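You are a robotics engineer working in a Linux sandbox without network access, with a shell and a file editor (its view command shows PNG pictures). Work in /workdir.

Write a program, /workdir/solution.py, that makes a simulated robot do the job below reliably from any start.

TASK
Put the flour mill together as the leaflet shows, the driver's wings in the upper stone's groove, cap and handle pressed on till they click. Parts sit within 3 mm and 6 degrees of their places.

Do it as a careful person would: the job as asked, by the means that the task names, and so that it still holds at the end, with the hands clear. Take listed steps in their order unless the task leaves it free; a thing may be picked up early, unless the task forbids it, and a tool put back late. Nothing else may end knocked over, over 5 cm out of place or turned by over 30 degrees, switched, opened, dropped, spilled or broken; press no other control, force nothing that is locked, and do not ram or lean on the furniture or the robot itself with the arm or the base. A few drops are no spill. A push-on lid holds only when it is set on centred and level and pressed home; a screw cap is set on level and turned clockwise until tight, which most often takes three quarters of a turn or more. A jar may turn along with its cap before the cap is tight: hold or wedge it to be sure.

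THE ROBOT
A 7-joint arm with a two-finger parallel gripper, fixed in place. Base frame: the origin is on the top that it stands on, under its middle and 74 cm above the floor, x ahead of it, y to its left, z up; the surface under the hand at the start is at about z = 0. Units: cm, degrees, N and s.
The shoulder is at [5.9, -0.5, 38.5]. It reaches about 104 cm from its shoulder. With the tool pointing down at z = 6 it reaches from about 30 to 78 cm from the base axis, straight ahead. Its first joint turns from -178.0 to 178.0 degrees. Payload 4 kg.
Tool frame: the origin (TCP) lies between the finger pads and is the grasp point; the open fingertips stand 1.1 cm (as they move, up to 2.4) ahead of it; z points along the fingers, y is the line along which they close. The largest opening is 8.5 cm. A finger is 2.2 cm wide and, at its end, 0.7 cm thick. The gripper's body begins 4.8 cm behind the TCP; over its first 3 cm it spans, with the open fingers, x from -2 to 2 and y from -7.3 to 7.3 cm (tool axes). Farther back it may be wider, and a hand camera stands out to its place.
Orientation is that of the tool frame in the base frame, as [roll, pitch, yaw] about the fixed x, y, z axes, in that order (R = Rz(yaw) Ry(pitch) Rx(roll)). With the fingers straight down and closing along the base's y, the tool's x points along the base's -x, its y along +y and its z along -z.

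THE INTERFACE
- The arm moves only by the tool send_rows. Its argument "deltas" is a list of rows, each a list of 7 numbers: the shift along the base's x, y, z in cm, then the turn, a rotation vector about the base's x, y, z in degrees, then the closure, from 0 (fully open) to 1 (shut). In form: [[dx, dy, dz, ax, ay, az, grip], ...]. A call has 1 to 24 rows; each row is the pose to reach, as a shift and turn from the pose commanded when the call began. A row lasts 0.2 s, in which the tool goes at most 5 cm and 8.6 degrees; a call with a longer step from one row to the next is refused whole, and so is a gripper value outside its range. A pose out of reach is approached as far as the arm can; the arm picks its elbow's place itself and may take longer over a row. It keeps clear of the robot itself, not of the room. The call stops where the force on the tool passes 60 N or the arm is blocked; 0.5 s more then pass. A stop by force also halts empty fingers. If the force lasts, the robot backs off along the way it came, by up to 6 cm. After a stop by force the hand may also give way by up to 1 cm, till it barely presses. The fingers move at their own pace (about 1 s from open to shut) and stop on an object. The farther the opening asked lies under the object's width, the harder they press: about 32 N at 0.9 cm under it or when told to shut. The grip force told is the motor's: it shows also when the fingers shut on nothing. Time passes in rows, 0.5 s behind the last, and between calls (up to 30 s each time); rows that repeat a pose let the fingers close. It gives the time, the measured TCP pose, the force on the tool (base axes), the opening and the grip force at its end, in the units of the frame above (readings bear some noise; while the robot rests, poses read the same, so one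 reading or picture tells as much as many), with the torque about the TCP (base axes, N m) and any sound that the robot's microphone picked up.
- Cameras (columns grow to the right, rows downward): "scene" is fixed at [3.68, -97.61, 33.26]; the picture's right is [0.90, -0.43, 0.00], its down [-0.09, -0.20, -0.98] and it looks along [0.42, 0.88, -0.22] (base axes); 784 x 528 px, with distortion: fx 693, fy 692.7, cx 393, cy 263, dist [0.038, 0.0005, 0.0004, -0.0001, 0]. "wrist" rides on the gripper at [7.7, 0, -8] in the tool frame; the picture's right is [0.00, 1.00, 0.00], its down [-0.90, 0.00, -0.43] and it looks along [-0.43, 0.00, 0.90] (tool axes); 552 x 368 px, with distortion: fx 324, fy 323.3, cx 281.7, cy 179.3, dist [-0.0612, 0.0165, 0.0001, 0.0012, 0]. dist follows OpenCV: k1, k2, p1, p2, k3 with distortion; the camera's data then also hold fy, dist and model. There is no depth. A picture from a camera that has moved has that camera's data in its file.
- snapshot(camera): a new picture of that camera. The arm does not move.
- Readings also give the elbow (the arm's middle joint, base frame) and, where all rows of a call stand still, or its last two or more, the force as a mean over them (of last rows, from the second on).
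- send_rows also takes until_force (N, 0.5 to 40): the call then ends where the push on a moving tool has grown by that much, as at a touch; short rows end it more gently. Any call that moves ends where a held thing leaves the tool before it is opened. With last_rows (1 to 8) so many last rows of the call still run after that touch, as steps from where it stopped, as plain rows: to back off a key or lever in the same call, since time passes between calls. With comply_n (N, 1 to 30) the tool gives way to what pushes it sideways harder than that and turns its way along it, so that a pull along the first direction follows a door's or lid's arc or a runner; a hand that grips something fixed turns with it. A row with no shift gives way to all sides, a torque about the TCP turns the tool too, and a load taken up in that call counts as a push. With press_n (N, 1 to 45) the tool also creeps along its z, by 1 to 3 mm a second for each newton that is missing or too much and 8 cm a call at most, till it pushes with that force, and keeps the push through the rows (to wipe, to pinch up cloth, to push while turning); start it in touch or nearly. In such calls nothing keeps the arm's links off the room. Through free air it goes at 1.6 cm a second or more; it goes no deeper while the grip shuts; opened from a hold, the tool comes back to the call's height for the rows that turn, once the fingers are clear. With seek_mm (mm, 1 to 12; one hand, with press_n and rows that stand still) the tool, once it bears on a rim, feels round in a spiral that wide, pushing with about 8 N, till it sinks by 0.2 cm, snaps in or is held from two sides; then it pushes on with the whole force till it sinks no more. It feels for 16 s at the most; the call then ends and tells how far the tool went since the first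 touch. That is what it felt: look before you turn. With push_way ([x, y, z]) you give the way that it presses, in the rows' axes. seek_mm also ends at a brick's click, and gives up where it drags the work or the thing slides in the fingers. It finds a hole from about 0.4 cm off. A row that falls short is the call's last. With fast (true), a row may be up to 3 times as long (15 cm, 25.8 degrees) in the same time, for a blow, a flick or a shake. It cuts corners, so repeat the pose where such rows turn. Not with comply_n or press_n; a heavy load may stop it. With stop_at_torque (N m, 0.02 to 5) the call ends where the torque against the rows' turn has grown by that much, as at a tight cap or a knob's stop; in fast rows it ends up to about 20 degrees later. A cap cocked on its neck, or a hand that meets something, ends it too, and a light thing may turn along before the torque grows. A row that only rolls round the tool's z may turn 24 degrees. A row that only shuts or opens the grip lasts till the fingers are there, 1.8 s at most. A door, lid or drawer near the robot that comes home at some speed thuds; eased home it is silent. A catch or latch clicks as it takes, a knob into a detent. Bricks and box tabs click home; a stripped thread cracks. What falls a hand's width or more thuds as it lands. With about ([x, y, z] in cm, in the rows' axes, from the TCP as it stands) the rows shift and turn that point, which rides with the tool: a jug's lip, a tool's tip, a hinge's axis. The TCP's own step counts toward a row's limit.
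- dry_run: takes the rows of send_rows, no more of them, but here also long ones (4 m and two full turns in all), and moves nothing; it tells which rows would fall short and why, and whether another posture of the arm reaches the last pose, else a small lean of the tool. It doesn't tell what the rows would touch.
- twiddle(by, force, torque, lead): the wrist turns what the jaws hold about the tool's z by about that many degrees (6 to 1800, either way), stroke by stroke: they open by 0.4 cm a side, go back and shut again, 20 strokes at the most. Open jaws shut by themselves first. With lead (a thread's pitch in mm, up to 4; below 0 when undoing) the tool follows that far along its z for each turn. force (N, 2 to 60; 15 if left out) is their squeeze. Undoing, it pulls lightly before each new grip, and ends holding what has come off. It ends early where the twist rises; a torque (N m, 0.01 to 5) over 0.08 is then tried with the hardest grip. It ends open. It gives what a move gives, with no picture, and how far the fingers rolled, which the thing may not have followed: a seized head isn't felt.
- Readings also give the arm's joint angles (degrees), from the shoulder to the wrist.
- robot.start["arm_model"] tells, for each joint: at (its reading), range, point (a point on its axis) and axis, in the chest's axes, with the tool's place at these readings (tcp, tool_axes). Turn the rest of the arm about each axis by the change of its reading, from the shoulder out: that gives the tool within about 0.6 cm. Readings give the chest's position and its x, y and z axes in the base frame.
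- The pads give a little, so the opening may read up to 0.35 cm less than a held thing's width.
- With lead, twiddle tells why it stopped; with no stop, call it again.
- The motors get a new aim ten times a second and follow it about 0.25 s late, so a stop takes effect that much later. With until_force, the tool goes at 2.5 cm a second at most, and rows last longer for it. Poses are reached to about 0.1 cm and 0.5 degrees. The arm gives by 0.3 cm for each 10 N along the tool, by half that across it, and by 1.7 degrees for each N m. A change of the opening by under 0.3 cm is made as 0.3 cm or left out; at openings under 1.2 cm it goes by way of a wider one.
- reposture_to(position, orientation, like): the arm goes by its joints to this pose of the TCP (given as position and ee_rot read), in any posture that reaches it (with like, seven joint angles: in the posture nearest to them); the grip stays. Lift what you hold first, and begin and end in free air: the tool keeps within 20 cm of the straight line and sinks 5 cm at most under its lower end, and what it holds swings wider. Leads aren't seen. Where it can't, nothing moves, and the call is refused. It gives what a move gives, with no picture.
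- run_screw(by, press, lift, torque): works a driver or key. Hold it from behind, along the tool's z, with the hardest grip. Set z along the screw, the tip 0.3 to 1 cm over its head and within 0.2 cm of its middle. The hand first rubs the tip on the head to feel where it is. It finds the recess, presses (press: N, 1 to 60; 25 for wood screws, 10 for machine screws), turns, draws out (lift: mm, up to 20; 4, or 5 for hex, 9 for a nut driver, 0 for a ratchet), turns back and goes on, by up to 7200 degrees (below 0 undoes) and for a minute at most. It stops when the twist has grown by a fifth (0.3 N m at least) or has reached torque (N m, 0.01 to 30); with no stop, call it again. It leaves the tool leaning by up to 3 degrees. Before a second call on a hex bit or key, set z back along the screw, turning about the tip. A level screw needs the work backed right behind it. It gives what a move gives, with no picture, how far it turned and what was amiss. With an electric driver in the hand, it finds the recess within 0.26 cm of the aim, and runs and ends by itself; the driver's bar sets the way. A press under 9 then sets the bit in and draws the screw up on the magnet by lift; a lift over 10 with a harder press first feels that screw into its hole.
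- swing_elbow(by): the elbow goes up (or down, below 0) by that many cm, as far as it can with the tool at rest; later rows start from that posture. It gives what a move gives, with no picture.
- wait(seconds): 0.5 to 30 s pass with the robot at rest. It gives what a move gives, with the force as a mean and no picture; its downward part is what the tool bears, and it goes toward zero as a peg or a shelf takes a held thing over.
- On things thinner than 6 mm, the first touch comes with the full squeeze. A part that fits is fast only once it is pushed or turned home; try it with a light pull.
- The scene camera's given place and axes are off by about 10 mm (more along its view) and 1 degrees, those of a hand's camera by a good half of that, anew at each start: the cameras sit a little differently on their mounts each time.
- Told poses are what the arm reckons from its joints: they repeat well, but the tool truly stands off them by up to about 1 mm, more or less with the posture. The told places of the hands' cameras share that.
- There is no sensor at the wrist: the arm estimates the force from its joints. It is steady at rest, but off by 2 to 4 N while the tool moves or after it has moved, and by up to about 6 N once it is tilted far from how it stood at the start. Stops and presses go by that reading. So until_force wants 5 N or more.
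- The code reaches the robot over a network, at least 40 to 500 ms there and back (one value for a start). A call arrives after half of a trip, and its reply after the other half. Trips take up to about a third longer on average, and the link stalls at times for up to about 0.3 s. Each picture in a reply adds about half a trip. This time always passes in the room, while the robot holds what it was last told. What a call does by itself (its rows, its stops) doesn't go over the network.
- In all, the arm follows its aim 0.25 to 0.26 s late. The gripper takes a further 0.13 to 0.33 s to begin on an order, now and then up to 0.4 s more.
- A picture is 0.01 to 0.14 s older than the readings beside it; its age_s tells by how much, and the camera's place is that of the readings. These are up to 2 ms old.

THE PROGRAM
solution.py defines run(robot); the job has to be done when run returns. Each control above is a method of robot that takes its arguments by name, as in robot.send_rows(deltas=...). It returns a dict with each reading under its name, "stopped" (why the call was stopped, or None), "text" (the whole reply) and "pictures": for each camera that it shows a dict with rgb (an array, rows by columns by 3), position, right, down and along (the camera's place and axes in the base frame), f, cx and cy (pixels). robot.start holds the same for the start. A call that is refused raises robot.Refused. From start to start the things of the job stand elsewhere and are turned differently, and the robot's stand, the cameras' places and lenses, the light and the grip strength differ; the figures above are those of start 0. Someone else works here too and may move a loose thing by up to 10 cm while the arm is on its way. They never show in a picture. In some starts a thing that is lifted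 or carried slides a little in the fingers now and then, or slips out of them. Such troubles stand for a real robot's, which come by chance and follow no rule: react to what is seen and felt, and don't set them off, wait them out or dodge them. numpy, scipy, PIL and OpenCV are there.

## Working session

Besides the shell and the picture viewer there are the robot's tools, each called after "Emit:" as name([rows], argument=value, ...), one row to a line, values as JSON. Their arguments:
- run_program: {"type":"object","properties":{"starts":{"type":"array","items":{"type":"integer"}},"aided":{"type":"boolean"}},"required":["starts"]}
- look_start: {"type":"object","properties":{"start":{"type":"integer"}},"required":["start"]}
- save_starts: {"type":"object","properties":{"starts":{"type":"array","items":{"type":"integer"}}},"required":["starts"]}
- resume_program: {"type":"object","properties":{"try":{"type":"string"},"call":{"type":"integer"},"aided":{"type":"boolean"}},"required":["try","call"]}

Start 0 reads:
t: 0.0
position: [45.59, 14.47, 29.94]
ee_rot: [-180.0, 0.0, 180.0]
contact_force: [0.0, 0.0, 0.0]
wrist_torque: [0.0, 0.0, 0.0]
grip_width: 8.52
grasp_force: 0.0
joint angles: [-10.8, 28.6, -44.9, 99.3, 22.6, 61.5, 138.4]
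elbow: [25.21, -4.41, 75.69]
chest position: [0.0, 0.01, 38.46]
chest axes: [[1.0, 0.0, 0.0], [0.0, 1.0, 0.0], [0.0, 0.0, 1.0]]
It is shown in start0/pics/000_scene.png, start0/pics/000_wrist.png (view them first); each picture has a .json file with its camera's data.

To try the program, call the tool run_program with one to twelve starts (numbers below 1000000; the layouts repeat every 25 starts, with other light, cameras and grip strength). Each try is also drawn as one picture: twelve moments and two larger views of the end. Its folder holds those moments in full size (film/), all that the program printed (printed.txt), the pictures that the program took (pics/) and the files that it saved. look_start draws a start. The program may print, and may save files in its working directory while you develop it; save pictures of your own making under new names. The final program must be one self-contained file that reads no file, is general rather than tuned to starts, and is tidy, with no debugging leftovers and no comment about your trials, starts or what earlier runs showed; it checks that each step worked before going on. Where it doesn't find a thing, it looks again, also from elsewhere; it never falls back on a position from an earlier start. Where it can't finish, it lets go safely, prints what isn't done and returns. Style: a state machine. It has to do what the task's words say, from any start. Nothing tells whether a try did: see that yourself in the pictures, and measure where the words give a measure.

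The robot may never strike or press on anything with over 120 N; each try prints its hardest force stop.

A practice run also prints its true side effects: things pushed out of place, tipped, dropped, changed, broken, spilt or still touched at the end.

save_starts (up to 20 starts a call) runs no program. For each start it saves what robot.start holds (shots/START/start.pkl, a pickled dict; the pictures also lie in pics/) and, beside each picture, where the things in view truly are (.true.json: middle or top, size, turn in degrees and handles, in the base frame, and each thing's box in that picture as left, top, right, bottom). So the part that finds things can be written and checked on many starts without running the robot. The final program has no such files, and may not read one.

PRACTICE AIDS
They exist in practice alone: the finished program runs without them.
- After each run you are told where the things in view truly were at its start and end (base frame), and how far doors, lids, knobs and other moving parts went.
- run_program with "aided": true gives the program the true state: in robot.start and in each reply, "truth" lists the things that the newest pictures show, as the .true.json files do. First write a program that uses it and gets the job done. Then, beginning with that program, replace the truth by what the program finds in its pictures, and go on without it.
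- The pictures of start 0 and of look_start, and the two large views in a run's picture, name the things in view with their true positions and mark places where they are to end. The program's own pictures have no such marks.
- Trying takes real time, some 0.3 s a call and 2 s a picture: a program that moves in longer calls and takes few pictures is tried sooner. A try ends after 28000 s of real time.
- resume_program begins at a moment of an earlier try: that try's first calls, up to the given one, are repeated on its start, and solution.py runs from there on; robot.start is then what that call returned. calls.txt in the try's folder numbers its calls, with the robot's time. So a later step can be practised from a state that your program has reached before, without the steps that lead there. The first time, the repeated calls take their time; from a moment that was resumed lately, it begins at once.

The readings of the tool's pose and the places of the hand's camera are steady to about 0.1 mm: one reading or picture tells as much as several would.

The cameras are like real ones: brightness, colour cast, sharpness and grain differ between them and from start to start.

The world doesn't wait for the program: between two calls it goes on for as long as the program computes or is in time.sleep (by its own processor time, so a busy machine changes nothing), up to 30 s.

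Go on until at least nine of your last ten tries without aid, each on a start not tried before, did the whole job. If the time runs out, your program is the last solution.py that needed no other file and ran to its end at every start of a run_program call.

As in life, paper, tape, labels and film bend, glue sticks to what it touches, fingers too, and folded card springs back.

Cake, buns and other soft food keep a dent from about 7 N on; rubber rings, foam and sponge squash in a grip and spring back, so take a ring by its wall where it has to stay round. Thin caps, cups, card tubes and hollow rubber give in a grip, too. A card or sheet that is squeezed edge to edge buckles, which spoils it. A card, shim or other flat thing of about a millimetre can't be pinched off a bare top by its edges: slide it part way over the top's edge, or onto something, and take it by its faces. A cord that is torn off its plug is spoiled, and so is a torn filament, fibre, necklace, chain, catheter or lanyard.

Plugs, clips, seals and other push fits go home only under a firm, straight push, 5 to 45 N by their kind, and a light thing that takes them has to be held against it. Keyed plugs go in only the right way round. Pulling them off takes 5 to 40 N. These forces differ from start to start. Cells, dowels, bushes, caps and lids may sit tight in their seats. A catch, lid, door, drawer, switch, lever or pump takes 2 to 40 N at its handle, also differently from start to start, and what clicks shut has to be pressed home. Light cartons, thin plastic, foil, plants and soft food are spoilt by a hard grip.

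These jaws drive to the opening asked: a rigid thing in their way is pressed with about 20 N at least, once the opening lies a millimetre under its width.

```bash
cd /workdir; ls -laR . | head -50; cat start0/pics/*.json; nproc; free -g; python3 -c "import cv2, scipy, numpy, sys; print(cv2.__version__, scipy.__version__, numpy.__version__, sys.version)"
```

```text
.:
total 16
drwxr-xr-x  4 agent agent 4096 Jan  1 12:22 .
drwxr-xr-x 22 root  root  4096 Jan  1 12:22 ..
drwxr-xr-x  2 agent agent 4096 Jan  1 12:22 pics
drwxr-xr-x  3 agent agent 4096 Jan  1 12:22 start0

./pics:
total 8
drwxr-xr-x 2 agent agent 4096 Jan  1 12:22 .
drwxr-xr-x 4 agent agent 4096 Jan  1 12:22 ..

./start0:
total 12
drwxr-xr-x 3 agent agent 4096 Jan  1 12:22 .
drwxr-xr-x 4 agent agent 4096 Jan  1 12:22 ..
drwxr-xr-x 2 agent agent 4096 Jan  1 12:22 pics

./start0/pics:
total 936
drwxr-xr-x 2 agent agent   4096 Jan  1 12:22 .
drwxr-xr-x 3 agent agent   4096 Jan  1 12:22 ..
-rw-r--r-- 1 agent agent    271 Jan  1  1970 000_scene.json
-rw-r--r-- 1 agent agent 643693 Jan  1  1970 000_scene.png
-rw-r--r-- 1 agent agent    265 Jan  1  1970 000_wrist.json
-rw-r--r-- 1 agent agent 294777 Jan  1  1970 000_wrist.png
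{"position": [3.68, -97.61, 33.26], "right": [0.9014, -0.4331, 0.0], "down": [-0.0947, -0.197, -0.9758], "along": [0.4226, 0.8796, -0.2186], "f": 693.0, "cx": 393.0, "cy": 263.0, "fy": 692.7, "dist": [0.038, 0.0005, 0.0004, -0.0001, 0], "model": "radial", "age_s": 0.035}{"position": [37.87, 14.48, 38.0], "right": [-0.0003, 1.0, 0.0007], "down": [0.9024, -0.0, 0.431], "along": [0.431, 0.0008, -0.9024], "f": 324.0, "cx": 281.7, "cy": 179.3, "fy": 323.3, "dist": [-0.0612, 0.0165, 0.0001, 0.0012, 0], "model": "radial", "age_s": 0.057}2
               total        used        free      shared  buff/cache   available
Mem:               3           0           3           0           0           3
Swap:              0           0           0
4.12.0 1.16.1 2.3.5 3.13.15 (main, Aug  5 2026, 12:25:43) [GCC 15.3.0]
```

View /workdir/start0/pics/000_scene.png

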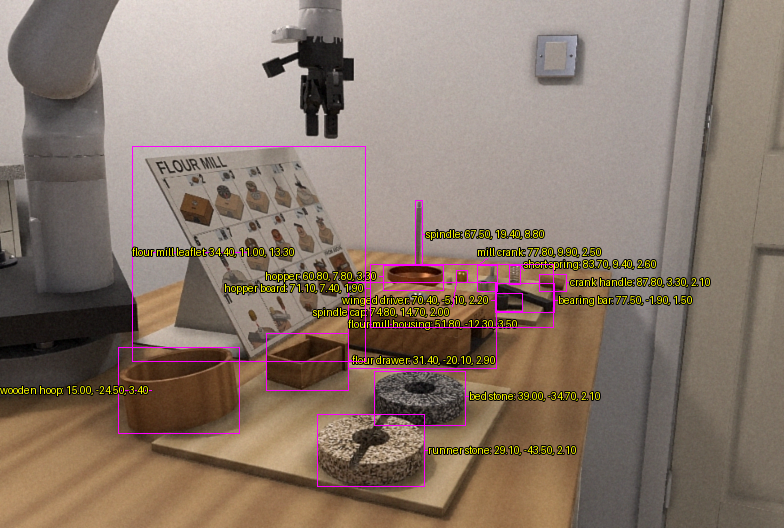

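View /workdir/start0/pics/000_wrist.png

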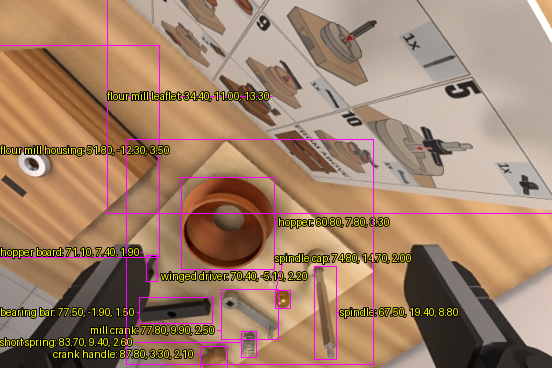

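Emit:
save_starts(starts=[0,1,2,3,4,5,6,7,8,9,10,11,12])

```text
shots/0: start.pkl, pics/000_scene.true.json, pics/000_wrist.true.json
shots/1: start.pkl, pics/000_scene.true.json, pics/000_wrist.true.json
shots/2: start.pkl, pics/000_scene.true.json, pics/000_wrist.true.json
shots/3: start.pkl, pics/000_scene.true.json, pics/000_wrist.true.json
shots/4: start.pkl, pics/000_scene.true.json, pics/000_wrist.true.json
shots/5: start.pkl, pics/000_scene.true.json, pics/000_wrist.true.json
shots/6: start.pkl, pics/000_scene.true.json, pics/000_wrist.true.json
shots/7: start.pkl, pics/000_scene.true.json, pics/000_wrist.true.json
shots/8: start.pkl, pics/000_scene.true.json, pics/000_wrist.true.json
shots/9: start.pkl, pics/000_scene.true.json, pics/000_wrist.true.json
shots/10: start.pkl, pics/000_scene.true.json, pics/000_wrist.true.json
shots/11: start.pkl, pics/000_scene.true.json, pics/000_wrist.true.json
shots/12: start.pkl, pics/000_scene.true.json, pics/000_wrist.true.json
```

Emit:
look_start(start=1)

```text
t: 0.0
position: [29.88, -29.64, 33.71]
ee_rot: [180.0, 0.0, 179.9]
contact_force: [0.0, 0.0, 0.0]
wrist_torque: [0.0, 0.0, 0.0]
grip_width: 8.52
grasp_force: 0.0
joint angles: [-48.5, 14.0, 3.6, 103.8, -1.0, 62.3, -127.7]
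elbow: [12.4, -8.0, 79.29]
chest position: [0.01, 0.01, 38.47]
chest axes: [[1.0, 0.0, 0.0], [0.0, 1.0, 0.0], [0.0, 0.0, 1.0]]
pictures: runs/002_start1/pics/000_scene.png, runs/002_start1/pics/000_wrist.png
```

```bash
cd /workdir; ls -R shots/0 runs; cat shots/0/pics/000_scene.true.json; echo; cat shots/0/pics/000_wrist.true.json; python3 -c "
import pickle
d=pickle.load(open('shots/0/start.pkl','rb'))
for k,v in d.items():
    if k=='pictures':
        for c,p in v.items():
            print(c,{a:(b if a!='rgb' else b.shape) for a,b in p.items()})
    else: print(k,repr(v))
"
```

```text
runs:
002_start1

runs/002_start1:
pics

runs/002_start1/pics:
000_scene.json
000_scene.png
000_wrist.json
000_wrist.png

shots/0:
pics
start.pkl

shots/0/pics:
000_scene.json
000_scene.png
000_scene.true.json
000_wrist.json
000_wrist.png
000_wrist.true.json
{"time_s": 0.0, "things": [{"name": "flour mill housing", "centre": [51.8, -12.3, 3.5], "size": [17.0, 16.5, 7.0], "yaw": 39.0, "tilt": 0, "foot_top_z": [0.0, 7.0], "box": [348, 282, 496, 368]}, {"name": "bed stone", "centre": [39.0, -34.7, 2.1], "size": [10.0, 10.0, 2.2], "yaw": 135.0, "tilt": 0, "foot_top_z": [1.0, 3.2], "box": [374, 371, 465, 425]}, {"name": "runner stone", "centre": [29.1, -43.5, 2.1], "size": [10.0, 10.0, 2.2], "yaw": 49.0, "tilt": 0, "foot_top_z": [1.0, 3.2], "box": [317, 414, 424, 486]}, {"name": "wooden hoop", "centre": [15.0, -24.5, 3.4], "size": [11.7, 11.7, 5.4], "yaw": -156.0, "tilt": 7, "foot_top_z": [-0.2, 7.0], "box": [118, 347, 239, 433]}, {"name": "flour drawer", "centre": [31.4, -20.1, 2.9], "size": [6.6, 10.1, 3.7], "yaw": 120.0, "tilt": 0, "foot_top_z": [1.0, 4.7], "box": [266, 333, 348, 390]}, {"name": "spindle", "centre": [67.5, 19.4, 8.8], "size": [1.0, 1.0, 15.5], "yaw": 45.0, "tilt": 0,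 "foot_top_z": [1.0, 16.5], "box": [415, 200, 422, 265]}, {"name": "winged driver", "centre": [70.4, -5.1, 2.2], "size": [7.2, 2.3, 2.4], "yaw": -32.0, "tilt": 0, "foot_top_z": [1.0, 3.4], "box": [495, 293, 522, 311]}, {"name": "short spring", "centre": [83.7, 9.4, 2.6], "size": [2.2, 2.1, 3.2], "yaw": 114.0, "tilt": 0, "foot_top_z": [1.0, 4.2], "box": [509, 265, 520, 284]}, {"name": "hopper", "centre": [60.8, 7.8, 3.3], "size": [11.7, 11.7, 4.6], "yaw": 45.0, "tilt": 0, "foot_top_z": [1.0, 5.6], "box": [383, 265, 443, 290]}, {"name": "bearing bar", "centre": [77.5, -1.9, 1.5], "size": [11.4, 2.2, 1.7], "yaw": -76.0, "tilt": 5, "foot_top_z": [0.2, 2.8], "box": [495, 283, 554, 312]}, {"name": "mill crank", "centre": [77.8, 9.9, 2.5], "size": [10.4, 2.3, 2.9], "yaw": 45.0, "tilt": 0, "foot_top_z": [1.0, 3.9], "box": [477, 265, 497, 291]}, {"name": "crank handle", "centre": [87.8, 3.3, 2.1], "size": [2.6, 2.6, 4.6], "yaw": -103.0, "tilt": 81, "foot_top_z": [0.2, 4.0], "box": [539, 274, 566, 291]}, {"name": "spindle cap", "centre": [74.8, 14.7, 2.0], "size": [2.2, 2.2, 2.0], "yaw": 37.0, "tilt": 0, "foot_top_z": [1.0, 3.0], "box": [456, 270, 467, 282]}, {"name": "flour mill leaflet", "centre": [34.4, 11.0, 13.3], "size": [42.0, 19.3, 26.5], "yaw": 45.0, "tilt": 0, "foot_top_z": [0.0, 26.5], "box": [132, 146, 365, 361]}, {"name": "hopper board", "centre": [71.1, 7.4, 1.9], "size": [28.0, 30.0, 3.8], "yaw": 45.0, "tilt": 0, "foot_top_z": [0.0, 3.8], "box": [370, 264, 553, 327]}]}
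{"time_s": 0.0, "things": [{"name": "flour mill housing", "centre": [51.8, -12.3, 3.5], "size": [17.0, 16.5, 7.0], "yaw": 39.0, "tilt": 0, "foot_top_z": [0.0, 7.0], "box": [-4, 45, 159, 257]}, {"name": "bed stone", "centre": [39.0, -34.7, 2.1], "size": [10.0, 10.0, 2.2], "yaw": 135.0, "tilt": 0, "foot_top_z": [1.0, 3.2]}, {"name": "runner stone", "centre": [29.1, -43.5, 2.1], "size": [10.0, 10.0, 2.2], "yaw": 49.0, "tilt": 0, "foot_top_z": [1.0, 3.2]}, {"name": "wooden hoop", "centre": [15.0, -24.5, 3.4], "size": [11.7, 11.7, 5.4], "yaw": -156.0, "tilt": 7, "foot_top_z": [-0.2, 7.0]}, {"name": "flour drawer", "centre": [31.4, -20.1, 2.9], "size": [6.6, 10.1, 3.7], "yaw": 120.0, "tilt": 0, "foot_top_z": [1.0, 4.7]}, {"name": "spindle", "centre": [67.5, 19.4, 8.8], "size": [1.0, 1.0, 15.5], "yaw": 45.0, "tilt": 0, "foot_top_z": [1.0, 16.5], "box": [314, 266, 336, 359]}, {"name": "winged driver", "centre": [70.4, -5.1, 2.2], "size": [7.2, 2.3, 2.4], "yaw": -32.0, "tilt": 0, "foot_top_z": [1.0, 3.4], "box": [146, 255, 157, 281]}, {"name": "short spring", "centre": [83.7, 9.4, 2.6], "size": [2.2, 2.1, 3.2], "yaw": 114.0, "tilt": 0, "foot_top_z": [1.0, 4.2], "box": [241, 331, 256, 357]}, {"name": "hopper", "centre": [60.8, 7.8, 3.3], "size": [11.7, 11.7, 4.6], "yaw": 45.0, "tilt": 0, "foot_top_z": [1.0, 5.6], "box": [181, 177, 274, 269]}, {"name": "bearing bar", "centre": [77.5, -1.9, 1.5], "size": [11.4, 2.2, 1.7], "yaw": -76.0, "tilt": 5, "foot_top_z": [0.2, 2.8], "box": [139, 297, 212, 323]}, {"name": "mill crank", "centre": [77.8, 9.9, 2.5], "size": [10.4, 2.3, 2.9], "yaw": 45.0, "tilt": 0, "foot_top_z": [1.0, 3.9], "box": [221, 289, 278, 339]}, {"name": "crank handle", "centre": [87.8, 3.3, 2.1], "size": [2.6, 2.6, 4.6], "yaw": -103.0, "tilt": 81, "foot_top_z": [0.2, 4.0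], "box": [200, 346, 227, 368]}, {"name": "spindle cap", "centre": [74.8, 14.7, 2.0], "size": [2.2, 2.2, 2.0], "yaw": 37.0, "tilt": 0, "foot_top_z": [1.0, 3.0], "box": [275, 290, 290, 308]}, {"name": "flour mill leaflet", "centre": [34.4, 11.0, 13.3], "size": [42.0, 19.3, 26.5], "yaw": 45.0, "tilt": 0, "foot_top_z": [0.0, 26.5], "box": [107, -15, 570, 213]}, {"name": "hopper board", "centre": [71.1, 7.4, 1.9], "size": [28.0, 30.0, 3.8], "yaw": 45.0, "tilt": 0, "foot_top_z": [0.0, 3.8], "box": [126, 139, 373, 364]}]}stopped None
text 't: 0.0\nposition: [45.59, 14.47, 29.94]\nee_rot: [-180.0, 0.0, 180.0]\ncontact_force: [0.0, 0.0, 0.0]\nwrist_torque: [0.0, 0.0, 0.0]\ngrip_width: 8.52\ngrasp_force: 0.0\njoint angles: [-10.8, 28.6, -44.9, 99.3, 22.6, 61.5, 138.4]\nelbow: [25.21, -4.41, 75.69]\nchest position: [0.0, 0.01, 38.46]\nchest axes: [[1.0, 0.0, 0.0], [0.0, 1.0, 0.0], [0.0, 0.0, 1.0]]'
t 0.0
position [45.59, 14.47, 29.94]
ee_rot [-180.0, 0.0, 180.0]
contact_force [0.0, 0.0, 0.0]
wrist_torque [0.0, 0.0, 0.0]
grip_width 8.52
grasp_force 0.0
joint angles [-10.8, 28.6, -44.9, 99.3, 22.6, 61.5, 138.4]
elbow [25.21, -4.41, 75.69]
chest position [0.0, 0.01, 38.46]
chest axes [[1.0, 0.0, 0.0], [0.0, 1.0, 0.0], [0.0, 0.0, 1.0]]
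scene {'position': array([  3.68, -97.61,  33.26]), 'right': array([ 0.9014, -0.4331,  0.    ]), 'down': array([-0.0947, -0.197 , -0.9758]), 'along': array([ 0.4226,  0.8796, -0.2186]), 'f': 693.0, 'cx': 393.0, 'cy': 263.0, 'fy': 692.7, 'dist': array([ 0.038 ,  0.0005,  0.0004, -0.0001,  0.    ]), 'model': 'radial', 'age_s': 0.035, 'rgb': (528, 784, 3)}
wrist {'position': array([37.87, 14.48, 38.  ]), 'right': array([-3.e-04,  1.e+00,  7.e-04]), 'down': array([ 0.9024, -0.    ,  0.431 ]), 'along': array([ 4.310e-01,  8.000e-04, -9.024e-01]), 'f': 324.0, 'cx': 281.7, 'cy': 179.3, 'fy': 323.3, 'dist': array([-0.0612,  0.0165,  0.0001,  0.0012,  0.    ]), 'model': 'radial', 'age_s': 0.057, 'rgb': (368, 552, 3)}
arm_model {'at': [-10.83, 28.57, -44.91, 99.32, 22.61, 61.54, 138.41], 'range': [[-175.0, 175.0], [-126.0, 126.0], [-175.0, 175.0], [2.0, 145.0], [-175.0, 175.0], [-117.0, 117.0], [-175.0, 175.0]], 'point': [[6.0, 0.0, -12.83], [5.9, -0.53, 0.0], [15.66, -3.04, 18.48], [25.24, -4.42, 37.17], [38.65, 8.26, 27.46], [45.6, 14.45, 22.41], [45.6, 14.46, 5.66]], 'axis': [[0.0, 0.0, 1.0], [0.1879, 0.9822, 0.0], [-0.4697, 0.0899, -0.8782], [-0.4759, 0.8121, 0.3376], [-0.6577, -0.5835, 0.4765], [-0.6638, 0.7479, -0.0005], [-0.0004, 0.0003, 1.0]], 'slides': [False, False, False, False, False, False, False], 'tcp': [45.6, 14.46, -8.54], 'tool_axes': [[-1.0, 0.0, -0.0004], [0.0, 1.0, -0.0003], [0.0004, -0.0003, -1.0]]}
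```

View /workdir/runs/002_start1/pics/000_scene.png

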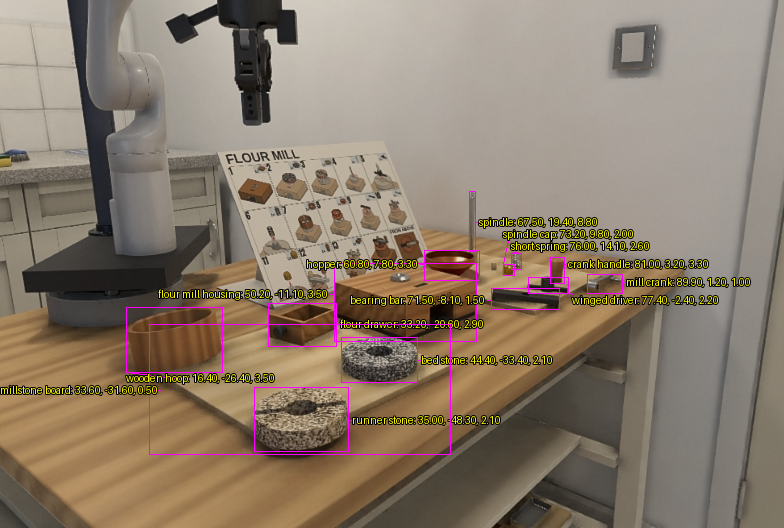

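View /workdir/runs/002_start1/pics/000_wrist.png

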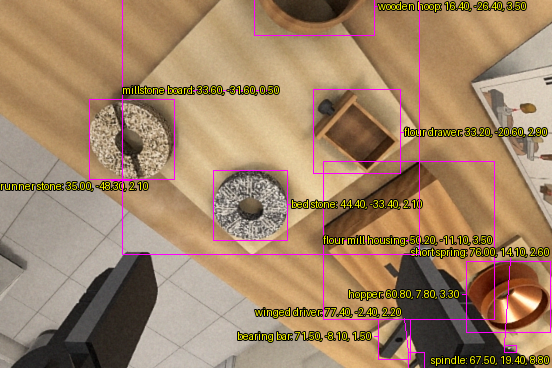

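```bash
cd /workdir; cat > /tmp/tab.py <<'E'
import json,glob,pickle,collections
D=collections.defaultdict(list)
for s in range(13):
    t={}
    for c in ('scene','wrist'):
        for th in json.load(open(f'shots/{s}/pics/000_{c}.true.json'))['things']:
            t[th['name']]=th
    for n,th in t.items(): D[n].append((s,th))
    d=pickle.load(open(f'shots/{s}/start.pkl','rb'))
    print(s,d['position'],d['ee_rot'],d['joint angles'],d['chest position'],d['pictures']['scene']['position'],d['pictures']['wrist']['f'],d['pictures']['wrist']['rgb'].shape)
for n,l in D.items():
    print(n)
    for s,th in l: print('  ',s,th['centre'],th['size'],th['yaw'],th['tilt'],th['foot_top_z'],{k:v for k,v in th.items() if k not in('name','centre','size','yaw','tilt','foot_top_z','box')})
E
python3 /tmp/tab.py
```

```text
0 [45.59, 14.47, 29.94] [-180.0, 0.0, 180.0] [-10.8, 28.6, -44.9, 99.3, 22.6, 61.5, 138.4] [0.0, 0.01, 38.46] [  3.68 -97.61  33.26] 324.0 (368, 552, 3)
1 [29.88, -29.64, 33.71] [180.0, 0.0, 179.9] [-48.5, 14.0, 3.6, 103.8, -1.0, 62.3, -127.7] [0.01, 0.01, 38.47] [  40.52 -111.16   35.74] 324.0 (368, 552, 3)
2 [50.48, -19.94, 28.52] [180.0, 0.0, -180.0] [-2.6, 32.9, 34.5, 89.7, -20.1, 63.7, -138.2] [-0.01, 0.01, 38.49] [ 10.84 -91.89  54.43] 324.0 (368, 552, 3)
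3 [54.19, 4.38, 34.65] [-179.9, 0.2, -179.9] [-25.4, 36.2, -53.5, 82.1, 29.5, 76.2, 150.5] [0.01, -0.01, 38.49] [143.41 -21.19  48.63] 324.0 (368, 552, 3)
4 [39.75, 39.48, 29.54] [180.0, 0.0, -180.0] [45.3, 34.0, -6.8, 80.6, 4.1, 65.7, 127.4] [-0.0, -0.01, 38.49] [155.3   11.91  35.32] 324.0 (368, 552, 3)
5 [42.3, 10.24, 34.53] [180.0, -0.1, -180.0] [-22.3, 20.0, -50.1, 102.0, 16.6, 65.9, 147.0] [0.02, -0.01, 38.48] [148.95  14.97  40.09] 324.0 (368, 552, 3)
6 [50.41, -8.68, 31.68] [180.0, 0.1, -179.9] [22.9, 30.4, 52.4, 94.2, -25.6, 68.2, -144.5] [0.01, 0.01, 38.47] [147.48   5.28  50.14] 324.0 (368, 552, 3)
7 [50.74, -19.37, 32.91] [179.9, 0.0, -180.0] [-0.4, 30.6, 37.3, 85.3, -19.2, 70.6, -139.8] [0.01, 0.02, 38.49] [154.21   7.22  52.62] 324.0 (368, 552, 3)
8 [54.15, -14.93, 30.12] [-179.9, 0.1, -180.0] [10.0, 36.6, 46.6, 85.0, -27.4, 70.1, -139.8] [0.01, -0.01, 38.47] [155.71 -20.12  35.37] 324.0 (368, 552, 3)
9 [27.38, 35.66, 34.99] [-180.0, 0.0, 180.0] [55.0, 17.9, -5.1, 95.9, 1.7, 66.3, 119.4] [0.01, -0.01, 38.48] [131.9  -39.38  41.51] 324.0 (368, 552, 3)
10 [45.99, 2.12, 36.61] [179.9, 0.1, 180.0] [-45.5, 36.6, -80.5, 95.3, 36.7, 79.9, 140.0] [0.01, -0.01, 38.5] [  39.77 -108.63   33.38] 324.0 (368, 552, 3)
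11 [49.54, -22.46, 31.96] [-179.9, 0.1, -179.9] [-8.4, 30.2, 30.3, 85.8, -15.8, 68.1, -138.8] [0.01, -0.0, 38.46] [  13.46 -135.49   47.64] 324.0 (368, 552, 3)
12 [53.87, 7.32, 32.45] [180.0, 0.1, 180.0] [-23.6, 39.4, -57.3, 84.2, 33.6, 74.6, 143.4] [0.0, -0.01, 38.49] [145.24 -35.49  39.47] 324.0 (368, 552, 3)
flour mill housing
   0 [51.8, -12.3, 3.5] [17.0, 16.5, 7.0] 39.0 0 [0.0, 7.0] {}
   1 [50.2, -11.1, 3.5] [17.0, 16.5, 7.0] 40.0 0 [0.0, 7.0] {}
   2 [53.6, -11.7, 3.5] [17.0, 16.5, 7.0] 49.0 0 [0.0, 7.0] {}
   3 [55.7, 6.2, 3.5] [17.0, 16.5, 7.0] 135.0 0 [0.0, 7.0] {}
   4 [57.0, 8.3, 3.5] [17.0, 16.5, 7.0] 132.0 0 [0.0, 7.0] {}
   5 [53.0, 10.9, 3.5] [17.0, 16.5, 7.0] 137.0 0 [0.0, 7.0] {}
   6 [53.8, 2.9, 3.5] [17.0, 16.5, 7.0] 135.0 0 [0.0, 7.0] {}
   7 [53.3, 11.3, 3.5] [17.0, 16.5, 7.0] 131.0 0 [0.0, 7.0] {}
   8 [58.1, 7.8, 3.5] [17.0, 16.5, 7.0] 137.0 0 [0.0, 7.0] {}
   9 [51.2, 10.3, 3.5] [17.0, 16.5, 7.0] 138.0 0 [0.0, 7.0] {}
   10 [52.0, -9.3, 3.5] [17.0, 16.5, 7.0] 44.0 0 [0.0, 7.0] {}
   11 [52.4, -11.3, 3.5] [17.0, 16.5, 7.0] 45.0 0 [0.0, 7.0] {}
   12 [52.8, 7.0, 3.5] [17.0, 16.5, 7.0] 133.0 0 [0.0, 7.0] {}
bed stone
   0 [39.0, -34.7, 2.1] [10.0, 10.0, 2.2] 135.0 0 [1.0, 3.2] {}
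   1 [44.4, -33.4, 2.1] [10.0, 10.0, 2.2] 41.0 0 [1.0, 3.2] {}
   2 [48.0, -32.6, 2.1] [10.0, 10.0, 2.2] -168.0 0 [1.0, 3.2] {}
   3 [76.5, -4.1, 2.1] [10.0, 10.0, 2.2] 145.0 0 [1.0, 3.2] {}
   4 [77.2, 3.6, 2.1] [10.0, 10.0, 2.2] -85.0 0 [1.0, 3.2] {}
   5 [76.9, 6.9, 2.1] [10.0, 10.0, 2.2] -51.0 0 [1.0, 3.2] {}
   6 [72.4, -3.0, 2.1] [10.0, 10.0, 2.2] -56.0 0 [1.0, 3.2] {}
   7 [76.9, 6.6, 2.1] [10.0, 10.0, 2.2] 106.0 0 [1.0, 3.2] {}
   8 [74.3, 0.2, 2.1] [10.0, 10.0, 2.2] 135.0 0 [1.0, 3.2] {}
   9 [76.0, 4.4, 2.1] [10.0, 10.0, 2.2] 31.0 0 [1.0, 3.2] {}
   10 [46.3, -30.9, 2.1] [10.0, 10.0, 2.2] -158.0 0 [1.0, 3.2] {}
   11 [44.5, -33.7, 2.1] [10.0, 10.0, 2.2] -116.0 0 [1.0, 3.2] {}
   12 [78.3, -3.4, 2.1] [10.0, 10.0, 2.2] -91.0 0 [1.0, 3.2] {}
runner stone
   0 [29.1, -43.5, 2.1] [10.0, 10.0, 2.2] 49.0 0 [1.0, 3.2] {}
   1 [35.0, -48.3, 2.1] [10.0, 10.0, 2.2] -171.0 0 [1.0, 3.2] {}
   2 [29.7, -42.8, 2.1] [10.0, 10.0, 2.2] -53.0 0 [1.0, 3.2] {}
   3 [87.5, -21.1, 2.1] [10.0, 10.0, 2.2] -93.0 12 [-0.5, 4.6] {}
   4 [95.3, -12.1, 1.9] [10.0, 10.0, 2.2] 129.0 9 [-0.4, 4.1] {}
   5 [90.3, -4.1, 2.1] [10.0, 10.0, 2.2] 45.0 0 [1.0, 3.2] {}
   6 [90.4, -16.0, 2.1] [10.0, 10.0, 2.2] 7.0 0 [1.0, 3.2] {}
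   7 [88.1, -2.1, 2.0] [10.0, 10.0, 2.2] 138.0 11 [-0.1, 4.0] {}
   8 [90.4, -9.7, 2.1] [10.0, 10.0, 2.2] 136.0 0 [1.0, 3.2] {}
   9 [92.4, -8.9, 1.9] [10.0, 10.0, 2.2] 29.0 9 [-0.4, 4.1] {}
   10 [35.1, -49.0, 2.0] [10.0, 10.0, 2.2] 76.0 11 [-0.4, 4.5] {}
   11 [25.6, -42.5, 2.1] [10.0, 10.0, 2.2] -170.0 0 [1.0, 3.2] {}
   12 [88.6, -14.1, 1.9] [10.0, 10.0, 2.2] -65.0 10 [-0.3, 4.1] {}
wooden hoop
   0 [15.0, -24.5, 3.4] [11.7, 11.7, 5.4] -156.0 7 [-0.2, 7.0] {}
   1 [16.4, -26.4, 3.5] [11.7, 11.7, 5.4] 159.0 8 [-0.1, 7.1] {}
   2 [16.5, -22.4, 3.4] [11.7, 11.7, 5.4] -32.0 7 [-0.1, 7.0] {}
   3 [67.3, -29.5, 3.7] [11.7, 11.7, 5.4] -44.0 0 [1.0, 6.4] {}
   4 [76.2, -24.2, 3.7] [11.7, 11.7, 5.4] 54.0 0 [1.0, 6.4] {}
   5 [72.1, -19.6, 3.7] [11.7, 11.7, 5.4] -131.0 0 [1.0, 6.4] {}
   6 [76.8, -25.2, 3.7] [11.7, 11.7, 5.4] 157.0 0 [1.0, 6.4] {}
   7 [71.5, -28.5, 3.3] [11.7, 11.7, 5.4] 108.0 6 [-0.2, 6.8] {}
   8 [81.2, -26.9, 3.7] [11.7, 11.7, 5.4] -124.0 0 [1.0, 6.4] {}
   9 [74.9, -17.5, 3.7] [11.7, 11.7, 5.4] -137.0 0 [1.0, 6.4] {}
   10 [21.2, -28.0, 3.7] [11.7, 11.7, 5.4] 22.0 0 [1.0, 6.4] {}
   11 [17.9, -25.0, 3.6] [11.7, 11.7, 5.4] 133.0 10 [-0.1, 7.4] {}
   12 [74.9, -26.4, 3.5] [11.7, 11.7, 5.4] -32.0 8 [-0.3, 7.3] {}
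flour drawer
   0 [31.4, -20.1, 2.9] [6.6, 10.1, 3.7] 120.0 0 [1.0, 4.7] {}
   1 [33.2, -20.6, 2.9] [6.6, 10.1, 3.7] -39.0 0 [1.0, 4.7] {}
   2 [36.0, -20.3, 2.9] [6.6, 10.1, 3.7] 37.0 0 [1.0, 4.7] {}
   3 [61.9, -10.7, 2.9] [6.6, 10.1, 3.7] -55.0 0 [1.0, 4.7] {}
   4 [66.4, -9.2, 2.9] [6.6, 10.1, 3.7] -54.0 0 [1.0, 4.7] {}
   5 [63.7, -7.5, 2.9] [6.6, 10.1, 3.7] -51.0 0 [1.0, 4.7] {}
   6 [60.9, -12.6, 2.9] [6.6, 10.1, 3.7] 89.0 0 [1.0, 4.7] {}
   7 [62.6, -3.1, 2.9] [6.6, 10.1, 3.7] -146.0 0 [1.0, 4.7] {}
   8 [63.1, -12.9, 2.9] [6.6, 10.1, 3.7] -117.0 0 [1.0, 4.7] {}
   9 [62.2, -7.3, 2.9] [6.6, 10.1, 3.7] 134.0 0 [1.0, 4.7] {}
   10 [37.1, -22.0, 2.9] [6.6, 10.1, 3.7] 106.0 0 [1.0, 4.7] {}
   11 [32.2, -16.5, 2.9] [6.6, 10.1, 3.7] 112.0 0 [1.0, 4.7] {}
   12 [61.4, -11.4, 2.9] [6.6, 10.1, 3.7] 108.0 0 [1.0, 4.7] {}
spindle
   0 [67.5, 19.4, 8.8] [1.0, 1.0, 15.5] 45.0 0 [1.0, 16.5] {}
   1 [67.5, 19.4, 8.8] [1.0, 1.0, 15.5] 45.0 0 [1.0, 16.5] {}
   2 [67.5, 19.4, 8.8] [1.0, 1.0, 15.5] 45.0 0 [1.0, 16.5] {}
   3 [23.4, 17.4, 8.8] [1.0, 1.0, 15.5] 138.0 0 [1.0, 16.5] {}
   4 [26.5, 21.6, 8.8] [1.0, 1.0, 15.5] 135.0 0 [1.0, 16.5] {}
   5 [23.0, 25.1, 8.8] [1.0, 1.0, 15.5] 135.0 0 [1.0, 16.5] {}
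   6 [23.0, 18.0, 8.8] [1.0, 1.0, 15.5] 135.0 0 [1.0, 16.5] {}
   7 [23.0, 25.1, 8.8] [1.0, 1.0, 15.5] 135.0 0 [1.0, 16.5] {}
   8 [26.5, 21.6, 8.8] [1.0, 1.0, 15.5] 135.0 0 [1.0, 16.5] {}
   9 [23.0, 25.1, 8.8] [1.0, 1.0, 15.5] 135.0 0 [1.0, 16.5] {}
   10 [67.5, 19.4, 8.8] [1.0, 1.0, 15.5] 45.0 0 [1.0, 16.5] {}
   11 [67.5, 19.4, 8.8] [1.0, 1.0, 15.5] 45.0 0 [1.0, 16.5] {}
   12 [23.0, 25.1, 8.8] [1.0, 1.0, 15.5] 135.0 0 [1.0, 16.5] {}
winged driver
   0 [70.4, -5.1, 2.2] [7.2, 2.3, 2.4] -32.0 0 [1.0, 3.4] {}
   1 [77.4, -2.4, 2.2] [7.2, 2.3, 2.4] 153.0 0 [1.0, 3.4] {}
   2 [67.5, -0.4, 2.2] [7.2, 2.3, 2.4] 45.0 0 [1.0, 3.4] {}
   3 [46.2, 17.1, 2.2] [7.2, 2.3, 2.4] 162.0 0 [1.0, 3.4] {}
   4 [45.7, 23.1, 2.2] [7.2, 2.3, 2.4] 68.0 0 [1.0, 3.4] {}
   5 [42.8, 25.1, 2.2] [7.2, 2.3, 2.4] 135.0 0 [1.0, 3.4] {}
   6 [42.8, 18.0, 2.2] [7.2, 2.3, 2.4] 135.0 0 [1.0, 3.4] {}
   7 [42.8, 25.1, 2.2] [7.2, 2.3, 2.4] 135.0 0 [1.0, 3.4] {}
   8 [48.4, 19.5, 2.2] [7.2, 2.3, 2.4] 105.0 0 [1.0, 3.4] {}
   9 [42.9, 30.3, 2.2] [7.2, 2.3, 2.4] 151.0 0 [1.0, 3.4] {}
   10 [66.3, -3.0, 2.2] [7.2, 2.3, 2.4] -129.0 0 [1.0, 3.4] {}
   11 [67.7, 14.6, 2.2] [7.2, 2.3, 2.4] -136.0 0 [1.0, 3.4] {}
   12 [46.3, 22.4, 2.2] [7.2, 2.3, 2.4] 29.0 0 [1.0, 3.4] {}
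short spring
   0 [83.7, 9.4, 2.6] [2.2, 2.1, 3.2] 114.0 0 [1.0, 4.2] {}
   1 [76.0, 14.1, 2.6] [2.2, 2.1, 3.2] -51.0 0 [1.0, 4.2] {}
   2 [78.1, 6.0, 2.6] [2.2, 2.1, 3.2] 117.0 0 [1.0, 4.2] {}
   3 [38.1, 29.2, 2.6] [2.2, 2.1, 3.2] -97.0 0 [1.0, 4.2] {}
   4 [35.4, 26.3, 2.6] [2.2, 2.1, 3.2] -6.0 0 [1.0, 4.2] {}
   5 [25.6, 34.5, 2.6] [2.2, 2.1, 3.2] -125.0 0 [1.0, 4.2] {}
   6 [28.2, 27.7, 2.6] [2.2, 2.1, 3.2] -75.0 0 [1.0, 4.2] {}
   7 [28.3, 34.5, 2.6] [2.2, 2.1, 3.2] -44.0 0 [1.0, 4.2] {}
   8 [40.2, 25.1, 2.6] [2.2, 2.1, 3.2] 32.0 0 [1.0, 4.2] {}
   9 [33.1, 29.0, 2.6] [2.2, 2.1, 3.2] -17.0 0 [1.0, 4.2] {}
   10 [85.6, 4.7, 2.6] [2.2, 2.1, 3.2] -161.0 0 [1.0, 4.2] {}
   11 [71.1, 13.1, 2.6] [2.2, 2.1, 3.2] 45.0 0 [1.0, 4.2] {}
   12 [29.3, 28.6, 2.6] [2.2, 2.1, 3.2] 135.0 0 [1.0, 4.2] {}
hopper
   0 [60.8, 7.8, 3.3] [11.7, 11.7, 4.6] 45.0 0 [1.0, 5.6] {}
   1 [60.8, 7.8, 3.3] [11.7, 11.7, 4.6] 45.0 0 [1.0, 5.6] {}
   2 [60.8, 7.8, 3.3] [11.7, 11.7, 4.6] 45.0 0 [1.0, 5.6] {}
   3 [35.4, 11.3, 3.3] [11.7, 11.7, 4.6] 138.0 0 [1.0, 5.6] {}
   4 [38.2, 14.8, 3.3] [11.7, 11.7, 4.6] 135.0 0 [1.0, 5.6] {}
   5 [34.6, 18.4, 3.3] [11.7, 11.7, 4.6] 135.0 0 [1.0, 5.6] {}
   6 [34.6, 11.3, 3.3] [11.7, 11.7, 4.6] 135.0 0 [1.0, 5.6] {}
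   7 [32.4, 20.2, 3.3] [11.7, 11.7, 4.6] -56.0 0 [1.0, 5.6] {}
   8 [38.2, 14.9, 3.3] [11.7, 11.7, 4.6] 135.0 0 [1.0, 5.6] {}
   9 [34.6, 18.4, 3.3] [11.7, 11.7, 4.6] 135.0 0 [1.0, 5.6] {}
   10 [60.8, 7.8, 3.3] [11.7, 11.7, 4.6] 45.0 0 [1.0, 5.6] {}
   11 [59.3, 5.4, 3.3] [11.7, 11.7, 4.6] -36.0 0 [1.0, 5.6] {}
   12 [34.6, 18.4, 3.3] [11.7, 11.7, 4.6] 135.0 0 [1.0, 5.6] {}
bearing bar
   0 [77.5, -1.9, 1.5] [11.4, 2.2, 1.7] -76.0 5 [0.2, 2.8] {}
   1 [71.5, -8.1, 1.5] [11.4, 2.2, 1.7] 164.0 5 [0.2, 2.8] {}
   2 [73.8, -4.0, 1.9] [11.4, 2.2, 1.7] 45.0 0 [1.0, 2.7] {}
   3 [42.5, 25.1, 1.9] [11.4, 2.2, 1.7] 50.0 0 [1.0, 2.7] {}
   4 [50.0, 27.8, 1.9] [11.4, 2.2, 1.7] 135.0 0 [1.0, 2.7] {}
   5 [46.5, 31.3, 1.9] [11.4, 2.2, 1.7] 135.0 0 [1.0, 2.7] {}
   6 [49.5, 21.0, 1.4] [11.4, 2.2, 1.7] 141.0 5 [0.1, 2.7] {}
   7 [49.4, 32.7, 1.9] [11.4, 2.2, 1.7] 138.0 0 [1.0, 2.7] {}
   8 [53.9, 30.3, 1.9] [11.4, 2.2, 1.7] -51.0 0 [1.0, 2.7] {}
   9 [53.7, 28.0, 1.4] [11.4, 2.2, 1.7] -30.0 5 [0.0, 2.7] {}
   10 [73.8, -4.0, 1.9] [11.4, 2.2, 1.7] 45.0 0 [1.0, 2.7] {}
   11 [71.2, -6.4, 1.9] [11.4, 2.2, 1.7] -15.0 0 [1.0, 2.7] {}
   12 [48.4, 35.0, 1.9] [11.4, 2.2, 1.7] -50.0 0 [1.0, 2.7] {}
mill crank
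   0 [77.8, 9.9, 2.5] [10.4, 2.3, 2.9] 45.0 0 [1.0, 3.9] {}
   1 [89.9, 1.2, 1.0] [10.4, 2.3, 2.9] 45.0 90 [-0.4, 2.4] {}
   2 [81.1, 11.6, 2.5] [10.4, 2.3, 2.9] 147.0 0 [1.0, 3.9] {}
   3 [32.3, 28.1, 2.5] [10.4, 2.3, 2.9] 138.0 0 [1.0, 3.9] {}
   4 [36.0, 31.8, 2.5] [10.4, 2.3, 2.9] 135.0 0 [1.0, 3.9] {}
   5 [32.5, 35.4, 2.5] [10.4, 2.3, 2.9] 135.0 0 [1.0, 3.9] {}
   6 [40.9, 39.3, 2.1] [10.4, 2.3, 2.9] 164.0 13 [-0.1, 4.3] {}
   7 [37.3, 34.4, 2.5] [10.4, 2.3, 2.9] 48.0 0 [1.0, 3.9] {}
   8 [36.0, 31.8, 2.5] [10.4, 2.3, 2.9] 135.0 0 [1.0, 3.9] {}
   9 [27.5, 34.6, 2.5] [10.4, 2.3, 2.9] 73.0 0 [1.0, 3.9] {}
   10 [77.8, 9.9, 2.5] [10.4, 2.3, 2.9] 45.0 0 [1.0, 3.9] {}
   11 [77.8, 9.9, 2.5] [10.4, 2.3, 2.9] 45.0 0 [1.0, 3.9] {}
   12 [30.1, 38.1, 2.5] [10.4, 2.3, 2.9] 40.0 0 [1.0, 3.9] {}
crank handle
   0 [87.8, 3.3, 2.1] [2.6, 2.6, 4.6] -103.0 81 [0.2, 4.0] {}
   1 [81.0, 3.2, 3.3] [2.6, 2.6, 4.6] 45.0 0 [1.0, 5.6] {}
   2 [71.2, 10.2, 2.2] [2.6, 2.6, 4.6] 46.0 85 [0.7, 3.7] {}
   3 [26.0, 26.6, 2.2] [2.6, 2.6, 4.6] -160.0 85 [0.7, 3.7] {}
   4 [41.6, 49.4, 1.2] [2.6, 2.6, 4.6] -83.0 85 [-0.8, 3.2] {}
   5 [43.7, 40.4, 2.2] [2.6, 2.6, 4.6] -178.0 86 [0.7, 3.7] {}
   6 [45.6, 34.7, 1.6] [2.6, 2.6, 4.6] 102.0 103 [-0.4, 3.5] {}
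   7 [44.7, 46.0, 1.2] [2.6, 2.6, 4.6] -12.0 85 [-0.5, 2.9] {}
   8 [43.2, 43.2, 1.7] [2.6, 2.6, 4.6] 93.0 108 [-0.6, 4.1] {}
   9 [39.6, 41.1, 2.2] [2.6, 2.6, 4.6] -40.0 85 [0.7, 3.7] {}
   10 [82.2, 8.0, 2.2] [2.6, 2.6, 4.6] -65.0 85 [0.7, 3.7] {}
   11 [74.9, 17.3, 2.2] [2.6, 2.6, 4.6] -178.0 85 [0.7, 3.7] {}
   12 [38.7, 43.1, 2.2] [2.6, 2.6, 4.6] -61.0 85 [0.7, 3.7] {}
spindle cap
   0 [74.8, 14.7, 2.0] [2.2, 2.2, 2.0] 37.0 0 [1.0, 3.0] {}
   1 [73.2, 9.8, 2.0] [2.2, 2.2, 2.0] -178.0 0 [1.0, 3.0] {}
   2 [87.5, 4.8, 2.0] [2.2, 2.2, 2.0] 24.0 0 [1.0, 3.0] {}
   3 [43.0, 36.5, 1.4] [2.2, 2.2, 2.0] 73.0 30 [-0.2, 3.0] {}
   4 [30.2, 28.2, 2.0] [2.2, 2.2, 2.0] 122.0 0 [1.0, 3.0] {}
   5 [34.4, 41.6, 2.0] [2.2, 2.2, 2.0] -129.0 0 [1.0, 3.0] {}
   6 [33.9, 32.4, 2.0] [2.2, 2.2, 2.0] 89.0 0 [1.0, 3.0] {}
   7 [39.0, 30.1, 2.0] [2.2, 2.2, 2.0] 132.0 0 [1.0, 3.0] {}
   8 [45.7, 38.6, 2.0] [2.2, 2.2, 2.0] -116.0 0 [1.0, 3.0] {}
   9 [40.4, 47.0, 1.0] [2.2, 2.2, 2.0] 97.0 0 [0.0, 2.0] {}
   10 [77.8, 15.4, 2.0] [2.2, 2.2, 2.0] 30.0 0 [1.0, 3.0] {}
   11 [85.7, -1.7, 1.0] [2.2, 2.2, 2.0] -168.0 0 [0.0, 2.0] {}
   12 [41.1, 32.7, 2.0] [2.2, 2.2, 2.0] 109.0 0 [1.0, 3.0] {}
flour mill leaflet
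   0 [34.4, 11.0, 13.3] [42.0, 19.3, 26.5] 45.0 0 [0.0, 26.5] {}
   2 [34.0, 11.5, 13.3] [42.0, 19.3, 26.5] 43.0 0 [0.0, 26.5] {}
   3 [33.1, -17.4, 13.3] [42.0, 19.3, 26.5] 136.0 0 [0.0, 26.5] {}
   5 [36.4, -11.3, 13.3] [42.0, 19.3, 26.5] 137.0 0 [0.0, 26.5] {}
   6 [38.7, -22.6, 13.3] [42.0, 19.3, 26.5] 134.0 0 [0.0, 26.5] {}
   7 [34.0, -9.1, 13.3] [42.0, 19.3, 26.5] 134.0 0 [0.0, 26.5] {}
   8 [36.1, -12.6, 13.3] [42.0, 19.3, 26.5] 133.0 0 [0.0, 26.5] {}
   10 [34.9, 11.2, 13.3] [42.0, 19.3, 26.5] 47.0 0 [0.0, 26.5] {}
   12 [36.5, -12.2, 13.3] [42.0, 19.3, 26.5] 137.0 0 [0.0, 26.5] {}
hopper board
   0 [71.1, 7.4, 1.9] [28.0, 30.0, 3.8] 45.0 0 [0.0, 3.8] {}
   2 [71.1, 7.4, 1.9] [28.0, 30.0, 3.8] 45.0 0 [0.0, 3.8] {}
   3 [35.2, 21.6, 1.9] [28.0, 30.0, 3.8] 138.0 0 [0.0, 3.8] {}
   4 [38.5, 25.1, 1.9] [28.0, 30.0, 3.8] 135.0 0 [0.0, 3.8] {}
   5 [35.0, 28.6, 1.9] [28.0, 30.0, 3.8] 135.0 0 [0.0, 3.8] {}
   9 [35.0, 28.6, 1.9] [28.0, 30.0, 3.8] 135.0 0 [0.0, 3.8] {}
   10 [71.1, 7.4, 1.9] [28.0, 30.0, 3.8] 45.0 0 [0.0, 3.8] {}
   12 [35.0, 28.6, 1.9] [28.0, 30.0, 3.8] 135.0 0 [0.0, 3.8] {}
millstone board
   1 [33.6, -31.6, 0.5] [28.0, 30.0, 1.0] 41.0 0 [0.0, 1.0] {}
   2 [33.9, -29.9, 0.5] [28.0, 30.0, 1.0] 37.0 0 [0.0, 1.0] {}
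   3 [72.5, -15.9, 0.5] [28.0, 30.0, 1.0] 135.0 0 [0.0, 1.0] {}
   6 [73.6, -14.6, 0.5] [28.0, 30.0, 1.0] 129.0 0 [0.0, 1.0] {}
   7 [72.5, -8.8, 0.5] [28.0, 30.0, 1.0] 135.0 0 [0.0, 1.0] {}
   8 [76.5, -14.0, 0.5] [28.0, 30.0, 1.0] 136.0 0 [0.0, 1.0] {}
   11 [33.2, -31.2, 0.5] [28.0, 30.0, 1.0] 48.0 0 [0.0, 1.0] {}
   12 [72.2, -9.1, 0.5] [28.0, 30.0, 1.0] 134.0 0 [0.0, 1.0] {}
```

```bash
cd /workdir; mkdir -p tmp; python3 -c "
import cv2,numpy as np
ims=[cv2.imread(f'shots/{s}/pics/000_scene.png') for s in range(2,8)]
ims=[cv2.resize(i,(784,528)) for i in ims]
cv2.imwrite('tmp/m.png',np.vstack([np.hstack(ims[i:i+2]) for i in (0,2,4)]))
ims=[cv2.imread(f'shots/{s}/pics/000_wrist.png') for s in range(0,12)]
ims=[cv2.resize(i,(552,368)) for i in ims]
cv2.imwrite('tmp/m2.png',np.vstack([np.hstack(ims[i:i+3]) for i in (0,3,6,9)]))
"
```

```text
(no output)
```

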